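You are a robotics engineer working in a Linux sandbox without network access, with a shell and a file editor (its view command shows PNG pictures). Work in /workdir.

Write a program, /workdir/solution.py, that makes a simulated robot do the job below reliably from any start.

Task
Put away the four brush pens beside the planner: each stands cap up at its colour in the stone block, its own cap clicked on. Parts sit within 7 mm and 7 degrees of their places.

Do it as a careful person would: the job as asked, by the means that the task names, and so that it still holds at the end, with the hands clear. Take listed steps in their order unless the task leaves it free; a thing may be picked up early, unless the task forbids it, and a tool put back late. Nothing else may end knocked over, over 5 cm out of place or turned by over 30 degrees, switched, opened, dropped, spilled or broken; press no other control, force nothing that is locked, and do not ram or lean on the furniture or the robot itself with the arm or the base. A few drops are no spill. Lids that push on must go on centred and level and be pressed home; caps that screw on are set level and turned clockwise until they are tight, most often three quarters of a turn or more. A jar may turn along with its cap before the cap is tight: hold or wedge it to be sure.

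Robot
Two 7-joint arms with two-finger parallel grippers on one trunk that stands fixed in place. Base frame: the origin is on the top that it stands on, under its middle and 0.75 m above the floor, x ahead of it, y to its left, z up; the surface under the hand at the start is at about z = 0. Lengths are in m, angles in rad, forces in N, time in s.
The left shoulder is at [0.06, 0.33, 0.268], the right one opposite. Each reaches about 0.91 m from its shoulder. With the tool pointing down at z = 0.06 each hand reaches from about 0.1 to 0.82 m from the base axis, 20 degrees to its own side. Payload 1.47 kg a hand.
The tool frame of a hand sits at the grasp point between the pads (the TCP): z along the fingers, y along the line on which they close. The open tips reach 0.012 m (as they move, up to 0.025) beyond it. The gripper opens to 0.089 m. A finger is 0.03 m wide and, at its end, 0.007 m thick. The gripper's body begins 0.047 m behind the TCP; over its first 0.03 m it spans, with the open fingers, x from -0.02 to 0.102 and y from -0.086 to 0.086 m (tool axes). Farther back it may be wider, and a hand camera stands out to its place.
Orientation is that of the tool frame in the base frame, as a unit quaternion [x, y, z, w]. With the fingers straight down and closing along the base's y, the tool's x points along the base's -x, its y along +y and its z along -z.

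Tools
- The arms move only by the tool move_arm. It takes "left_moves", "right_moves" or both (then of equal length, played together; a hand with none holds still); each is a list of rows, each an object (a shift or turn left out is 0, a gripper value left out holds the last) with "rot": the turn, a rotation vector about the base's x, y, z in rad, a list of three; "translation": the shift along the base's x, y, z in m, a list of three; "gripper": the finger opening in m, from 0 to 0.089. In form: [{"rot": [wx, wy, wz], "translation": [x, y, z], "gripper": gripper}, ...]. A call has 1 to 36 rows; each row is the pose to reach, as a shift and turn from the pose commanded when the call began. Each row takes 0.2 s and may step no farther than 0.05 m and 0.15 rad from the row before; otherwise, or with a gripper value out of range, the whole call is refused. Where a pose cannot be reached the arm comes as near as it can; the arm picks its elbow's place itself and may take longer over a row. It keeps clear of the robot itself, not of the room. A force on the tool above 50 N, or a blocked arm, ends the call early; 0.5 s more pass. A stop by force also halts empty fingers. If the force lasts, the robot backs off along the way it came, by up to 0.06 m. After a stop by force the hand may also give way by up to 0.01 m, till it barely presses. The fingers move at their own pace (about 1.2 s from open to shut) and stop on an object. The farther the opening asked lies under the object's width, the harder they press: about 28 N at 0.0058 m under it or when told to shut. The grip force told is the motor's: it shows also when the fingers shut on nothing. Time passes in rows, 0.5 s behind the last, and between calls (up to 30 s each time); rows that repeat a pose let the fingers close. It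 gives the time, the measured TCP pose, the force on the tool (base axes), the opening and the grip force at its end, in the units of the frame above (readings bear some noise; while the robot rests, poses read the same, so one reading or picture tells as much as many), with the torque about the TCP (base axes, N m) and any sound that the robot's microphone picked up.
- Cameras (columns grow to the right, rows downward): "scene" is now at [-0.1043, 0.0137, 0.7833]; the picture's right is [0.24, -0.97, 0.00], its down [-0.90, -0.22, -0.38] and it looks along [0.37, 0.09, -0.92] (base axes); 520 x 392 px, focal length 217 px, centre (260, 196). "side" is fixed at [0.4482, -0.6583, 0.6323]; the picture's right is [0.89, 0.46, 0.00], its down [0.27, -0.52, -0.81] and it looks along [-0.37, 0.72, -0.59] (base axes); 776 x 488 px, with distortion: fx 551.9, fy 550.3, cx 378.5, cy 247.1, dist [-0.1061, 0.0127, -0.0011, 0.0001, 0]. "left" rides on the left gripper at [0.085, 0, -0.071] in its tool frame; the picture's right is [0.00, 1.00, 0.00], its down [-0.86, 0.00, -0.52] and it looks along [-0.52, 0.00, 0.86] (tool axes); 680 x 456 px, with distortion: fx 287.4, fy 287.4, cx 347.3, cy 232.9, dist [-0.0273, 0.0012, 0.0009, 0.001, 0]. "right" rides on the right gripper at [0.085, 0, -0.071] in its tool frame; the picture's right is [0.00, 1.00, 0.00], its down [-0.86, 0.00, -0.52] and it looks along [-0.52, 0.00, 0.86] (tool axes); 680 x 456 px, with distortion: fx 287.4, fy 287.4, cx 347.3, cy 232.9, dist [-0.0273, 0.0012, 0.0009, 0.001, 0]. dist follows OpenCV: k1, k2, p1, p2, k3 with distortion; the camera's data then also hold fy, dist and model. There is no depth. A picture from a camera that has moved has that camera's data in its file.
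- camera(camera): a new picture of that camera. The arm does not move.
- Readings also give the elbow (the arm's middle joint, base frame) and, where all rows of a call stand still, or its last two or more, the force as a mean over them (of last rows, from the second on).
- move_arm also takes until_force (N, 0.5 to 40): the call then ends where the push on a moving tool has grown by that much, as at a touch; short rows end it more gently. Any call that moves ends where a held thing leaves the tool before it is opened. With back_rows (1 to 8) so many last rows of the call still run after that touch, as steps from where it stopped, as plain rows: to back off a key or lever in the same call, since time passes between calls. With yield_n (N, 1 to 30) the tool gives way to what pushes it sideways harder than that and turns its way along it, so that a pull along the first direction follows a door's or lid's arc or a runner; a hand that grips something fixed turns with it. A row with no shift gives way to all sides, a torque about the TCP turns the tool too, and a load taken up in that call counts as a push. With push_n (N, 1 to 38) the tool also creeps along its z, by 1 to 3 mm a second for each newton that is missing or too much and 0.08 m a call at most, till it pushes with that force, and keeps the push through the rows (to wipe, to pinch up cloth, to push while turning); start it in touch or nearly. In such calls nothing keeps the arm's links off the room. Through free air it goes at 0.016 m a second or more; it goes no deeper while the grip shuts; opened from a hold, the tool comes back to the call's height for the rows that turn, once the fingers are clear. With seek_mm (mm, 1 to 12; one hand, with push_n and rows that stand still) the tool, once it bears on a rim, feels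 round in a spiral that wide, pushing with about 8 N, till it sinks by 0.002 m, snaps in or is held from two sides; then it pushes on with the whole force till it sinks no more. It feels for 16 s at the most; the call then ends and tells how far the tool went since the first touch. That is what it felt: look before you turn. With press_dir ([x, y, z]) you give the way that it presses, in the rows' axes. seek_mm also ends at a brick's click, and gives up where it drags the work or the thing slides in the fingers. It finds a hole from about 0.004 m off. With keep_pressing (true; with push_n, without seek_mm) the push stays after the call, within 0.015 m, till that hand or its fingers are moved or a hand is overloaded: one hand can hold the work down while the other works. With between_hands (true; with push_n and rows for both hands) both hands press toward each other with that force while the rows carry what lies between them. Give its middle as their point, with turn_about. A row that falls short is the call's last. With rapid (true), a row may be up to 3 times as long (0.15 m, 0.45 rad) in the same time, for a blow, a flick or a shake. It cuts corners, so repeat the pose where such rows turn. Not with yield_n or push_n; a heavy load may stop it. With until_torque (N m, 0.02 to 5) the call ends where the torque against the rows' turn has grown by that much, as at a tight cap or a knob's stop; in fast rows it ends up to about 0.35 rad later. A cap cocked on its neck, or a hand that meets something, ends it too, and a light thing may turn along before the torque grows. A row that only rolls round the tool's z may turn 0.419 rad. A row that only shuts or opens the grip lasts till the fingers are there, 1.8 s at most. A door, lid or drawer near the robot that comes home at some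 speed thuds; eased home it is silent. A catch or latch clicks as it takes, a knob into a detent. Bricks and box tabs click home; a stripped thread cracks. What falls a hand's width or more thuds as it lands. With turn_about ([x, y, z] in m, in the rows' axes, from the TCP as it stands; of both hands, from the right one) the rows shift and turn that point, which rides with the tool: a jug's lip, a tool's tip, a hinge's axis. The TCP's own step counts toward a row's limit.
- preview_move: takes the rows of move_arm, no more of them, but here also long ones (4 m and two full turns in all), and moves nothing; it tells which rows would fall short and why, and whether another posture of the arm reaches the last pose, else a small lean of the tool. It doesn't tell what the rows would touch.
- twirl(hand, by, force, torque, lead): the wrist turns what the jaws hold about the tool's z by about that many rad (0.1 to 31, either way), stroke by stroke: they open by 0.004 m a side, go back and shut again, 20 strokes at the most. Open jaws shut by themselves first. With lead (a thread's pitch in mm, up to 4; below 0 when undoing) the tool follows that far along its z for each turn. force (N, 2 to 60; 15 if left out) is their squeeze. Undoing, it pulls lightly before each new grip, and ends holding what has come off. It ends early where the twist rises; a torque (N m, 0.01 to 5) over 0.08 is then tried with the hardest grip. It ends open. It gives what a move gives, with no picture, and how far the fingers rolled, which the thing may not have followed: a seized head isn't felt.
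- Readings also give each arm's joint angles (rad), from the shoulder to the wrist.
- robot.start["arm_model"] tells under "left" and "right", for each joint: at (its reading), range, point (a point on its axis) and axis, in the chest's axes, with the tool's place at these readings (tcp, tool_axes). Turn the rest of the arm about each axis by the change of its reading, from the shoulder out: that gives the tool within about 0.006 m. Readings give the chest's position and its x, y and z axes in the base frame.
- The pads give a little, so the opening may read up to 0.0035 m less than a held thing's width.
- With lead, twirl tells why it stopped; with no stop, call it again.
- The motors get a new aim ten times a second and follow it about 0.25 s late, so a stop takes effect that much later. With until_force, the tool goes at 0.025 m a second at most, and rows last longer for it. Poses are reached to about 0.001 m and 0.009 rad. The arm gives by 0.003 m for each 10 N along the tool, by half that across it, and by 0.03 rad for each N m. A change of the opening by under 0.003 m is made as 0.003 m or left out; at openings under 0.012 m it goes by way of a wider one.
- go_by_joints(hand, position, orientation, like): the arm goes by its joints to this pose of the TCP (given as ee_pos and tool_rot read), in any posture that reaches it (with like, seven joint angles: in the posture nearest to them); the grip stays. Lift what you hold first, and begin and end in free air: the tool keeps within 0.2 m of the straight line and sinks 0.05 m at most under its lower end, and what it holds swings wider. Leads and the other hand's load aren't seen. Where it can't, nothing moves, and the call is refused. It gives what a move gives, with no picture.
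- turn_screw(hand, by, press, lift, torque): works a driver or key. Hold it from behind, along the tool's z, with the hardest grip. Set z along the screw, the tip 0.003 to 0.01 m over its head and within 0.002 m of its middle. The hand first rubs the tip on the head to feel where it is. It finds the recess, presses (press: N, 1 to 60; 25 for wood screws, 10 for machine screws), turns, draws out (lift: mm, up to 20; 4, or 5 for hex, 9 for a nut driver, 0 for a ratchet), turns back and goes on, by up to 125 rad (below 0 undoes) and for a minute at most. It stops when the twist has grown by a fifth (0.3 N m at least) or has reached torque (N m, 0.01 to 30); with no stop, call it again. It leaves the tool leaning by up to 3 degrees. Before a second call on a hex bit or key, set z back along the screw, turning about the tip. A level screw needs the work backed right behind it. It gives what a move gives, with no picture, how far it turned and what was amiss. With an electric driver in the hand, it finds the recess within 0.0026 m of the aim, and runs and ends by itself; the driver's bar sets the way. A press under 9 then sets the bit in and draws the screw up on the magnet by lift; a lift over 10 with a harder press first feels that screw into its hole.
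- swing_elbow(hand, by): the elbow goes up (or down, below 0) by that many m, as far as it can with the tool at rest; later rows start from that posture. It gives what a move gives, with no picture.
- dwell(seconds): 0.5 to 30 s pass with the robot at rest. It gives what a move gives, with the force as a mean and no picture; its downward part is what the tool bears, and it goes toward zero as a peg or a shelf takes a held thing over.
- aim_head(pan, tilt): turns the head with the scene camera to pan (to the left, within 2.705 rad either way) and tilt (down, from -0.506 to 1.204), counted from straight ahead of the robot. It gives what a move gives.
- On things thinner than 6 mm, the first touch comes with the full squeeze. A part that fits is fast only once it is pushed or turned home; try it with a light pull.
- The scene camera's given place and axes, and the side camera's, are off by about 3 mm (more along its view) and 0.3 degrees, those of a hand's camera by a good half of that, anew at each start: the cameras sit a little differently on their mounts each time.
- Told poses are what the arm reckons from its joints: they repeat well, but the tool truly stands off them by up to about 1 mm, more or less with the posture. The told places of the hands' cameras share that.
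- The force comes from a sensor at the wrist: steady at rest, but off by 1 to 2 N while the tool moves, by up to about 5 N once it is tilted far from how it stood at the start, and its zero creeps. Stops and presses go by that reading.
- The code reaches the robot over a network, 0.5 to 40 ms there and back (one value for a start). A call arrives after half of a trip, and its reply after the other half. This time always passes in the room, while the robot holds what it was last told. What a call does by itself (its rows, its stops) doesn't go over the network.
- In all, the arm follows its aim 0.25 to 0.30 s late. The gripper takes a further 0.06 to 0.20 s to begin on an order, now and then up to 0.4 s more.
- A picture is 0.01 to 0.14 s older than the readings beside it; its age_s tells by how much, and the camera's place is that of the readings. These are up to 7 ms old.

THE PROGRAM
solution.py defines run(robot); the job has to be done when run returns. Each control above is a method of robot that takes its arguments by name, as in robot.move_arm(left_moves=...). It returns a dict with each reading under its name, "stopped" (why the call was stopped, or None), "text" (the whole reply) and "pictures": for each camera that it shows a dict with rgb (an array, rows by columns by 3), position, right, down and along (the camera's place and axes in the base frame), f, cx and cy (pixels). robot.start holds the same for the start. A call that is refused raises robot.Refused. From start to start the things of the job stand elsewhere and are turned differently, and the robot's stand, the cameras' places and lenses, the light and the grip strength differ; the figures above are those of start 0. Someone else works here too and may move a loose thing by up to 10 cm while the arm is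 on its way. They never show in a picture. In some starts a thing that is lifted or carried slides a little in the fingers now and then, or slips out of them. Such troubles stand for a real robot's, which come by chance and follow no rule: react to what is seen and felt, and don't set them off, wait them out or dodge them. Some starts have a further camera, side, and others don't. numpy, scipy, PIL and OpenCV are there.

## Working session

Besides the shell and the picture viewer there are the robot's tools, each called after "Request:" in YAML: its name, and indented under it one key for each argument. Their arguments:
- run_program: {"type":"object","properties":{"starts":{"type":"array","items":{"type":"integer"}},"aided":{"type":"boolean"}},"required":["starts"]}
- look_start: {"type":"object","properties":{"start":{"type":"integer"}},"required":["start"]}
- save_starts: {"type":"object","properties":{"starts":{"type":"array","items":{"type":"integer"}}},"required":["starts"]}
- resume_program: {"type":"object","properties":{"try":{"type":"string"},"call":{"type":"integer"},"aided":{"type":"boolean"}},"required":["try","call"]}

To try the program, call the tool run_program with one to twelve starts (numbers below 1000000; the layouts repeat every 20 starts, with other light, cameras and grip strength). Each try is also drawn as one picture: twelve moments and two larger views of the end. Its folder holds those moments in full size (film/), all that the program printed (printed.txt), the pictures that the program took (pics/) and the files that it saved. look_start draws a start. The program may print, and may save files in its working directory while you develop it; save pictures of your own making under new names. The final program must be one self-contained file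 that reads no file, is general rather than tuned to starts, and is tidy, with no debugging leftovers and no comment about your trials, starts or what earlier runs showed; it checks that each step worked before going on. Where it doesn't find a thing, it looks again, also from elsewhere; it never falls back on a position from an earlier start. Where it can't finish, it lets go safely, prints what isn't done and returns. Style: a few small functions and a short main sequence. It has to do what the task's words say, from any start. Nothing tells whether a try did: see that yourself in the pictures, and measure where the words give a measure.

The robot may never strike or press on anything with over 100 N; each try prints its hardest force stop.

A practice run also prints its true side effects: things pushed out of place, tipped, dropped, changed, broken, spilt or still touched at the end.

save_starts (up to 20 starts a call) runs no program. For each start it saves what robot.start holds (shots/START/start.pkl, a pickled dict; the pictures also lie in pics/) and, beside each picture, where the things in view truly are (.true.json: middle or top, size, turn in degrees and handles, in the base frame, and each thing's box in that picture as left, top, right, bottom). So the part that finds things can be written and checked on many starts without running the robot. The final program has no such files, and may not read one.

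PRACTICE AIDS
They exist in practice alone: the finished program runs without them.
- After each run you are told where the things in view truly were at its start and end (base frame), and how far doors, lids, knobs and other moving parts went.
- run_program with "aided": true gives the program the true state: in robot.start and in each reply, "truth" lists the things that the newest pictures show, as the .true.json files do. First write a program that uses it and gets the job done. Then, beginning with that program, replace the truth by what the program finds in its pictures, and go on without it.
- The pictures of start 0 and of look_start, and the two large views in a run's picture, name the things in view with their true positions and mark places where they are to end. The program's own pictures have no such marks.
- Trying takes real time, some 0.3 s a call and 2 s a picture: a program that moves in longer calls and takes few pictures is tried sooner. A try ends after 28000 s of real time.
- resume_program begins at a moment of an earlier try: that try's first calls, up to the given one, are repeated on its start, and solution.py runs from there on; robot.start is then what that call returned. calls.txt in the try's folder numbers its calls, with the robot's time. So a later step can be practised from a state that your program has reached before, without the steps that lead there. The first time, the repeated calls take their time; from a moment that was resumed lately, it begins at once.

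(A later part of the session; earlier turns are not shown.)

View /workdir/v/slip113.png

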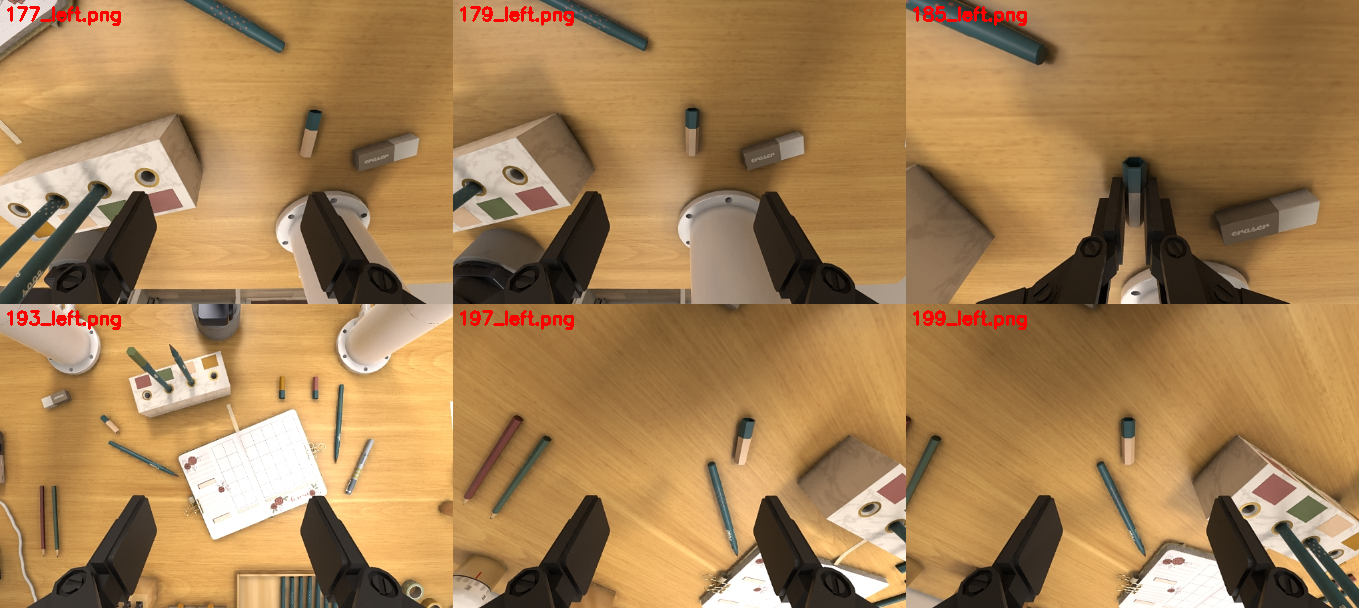

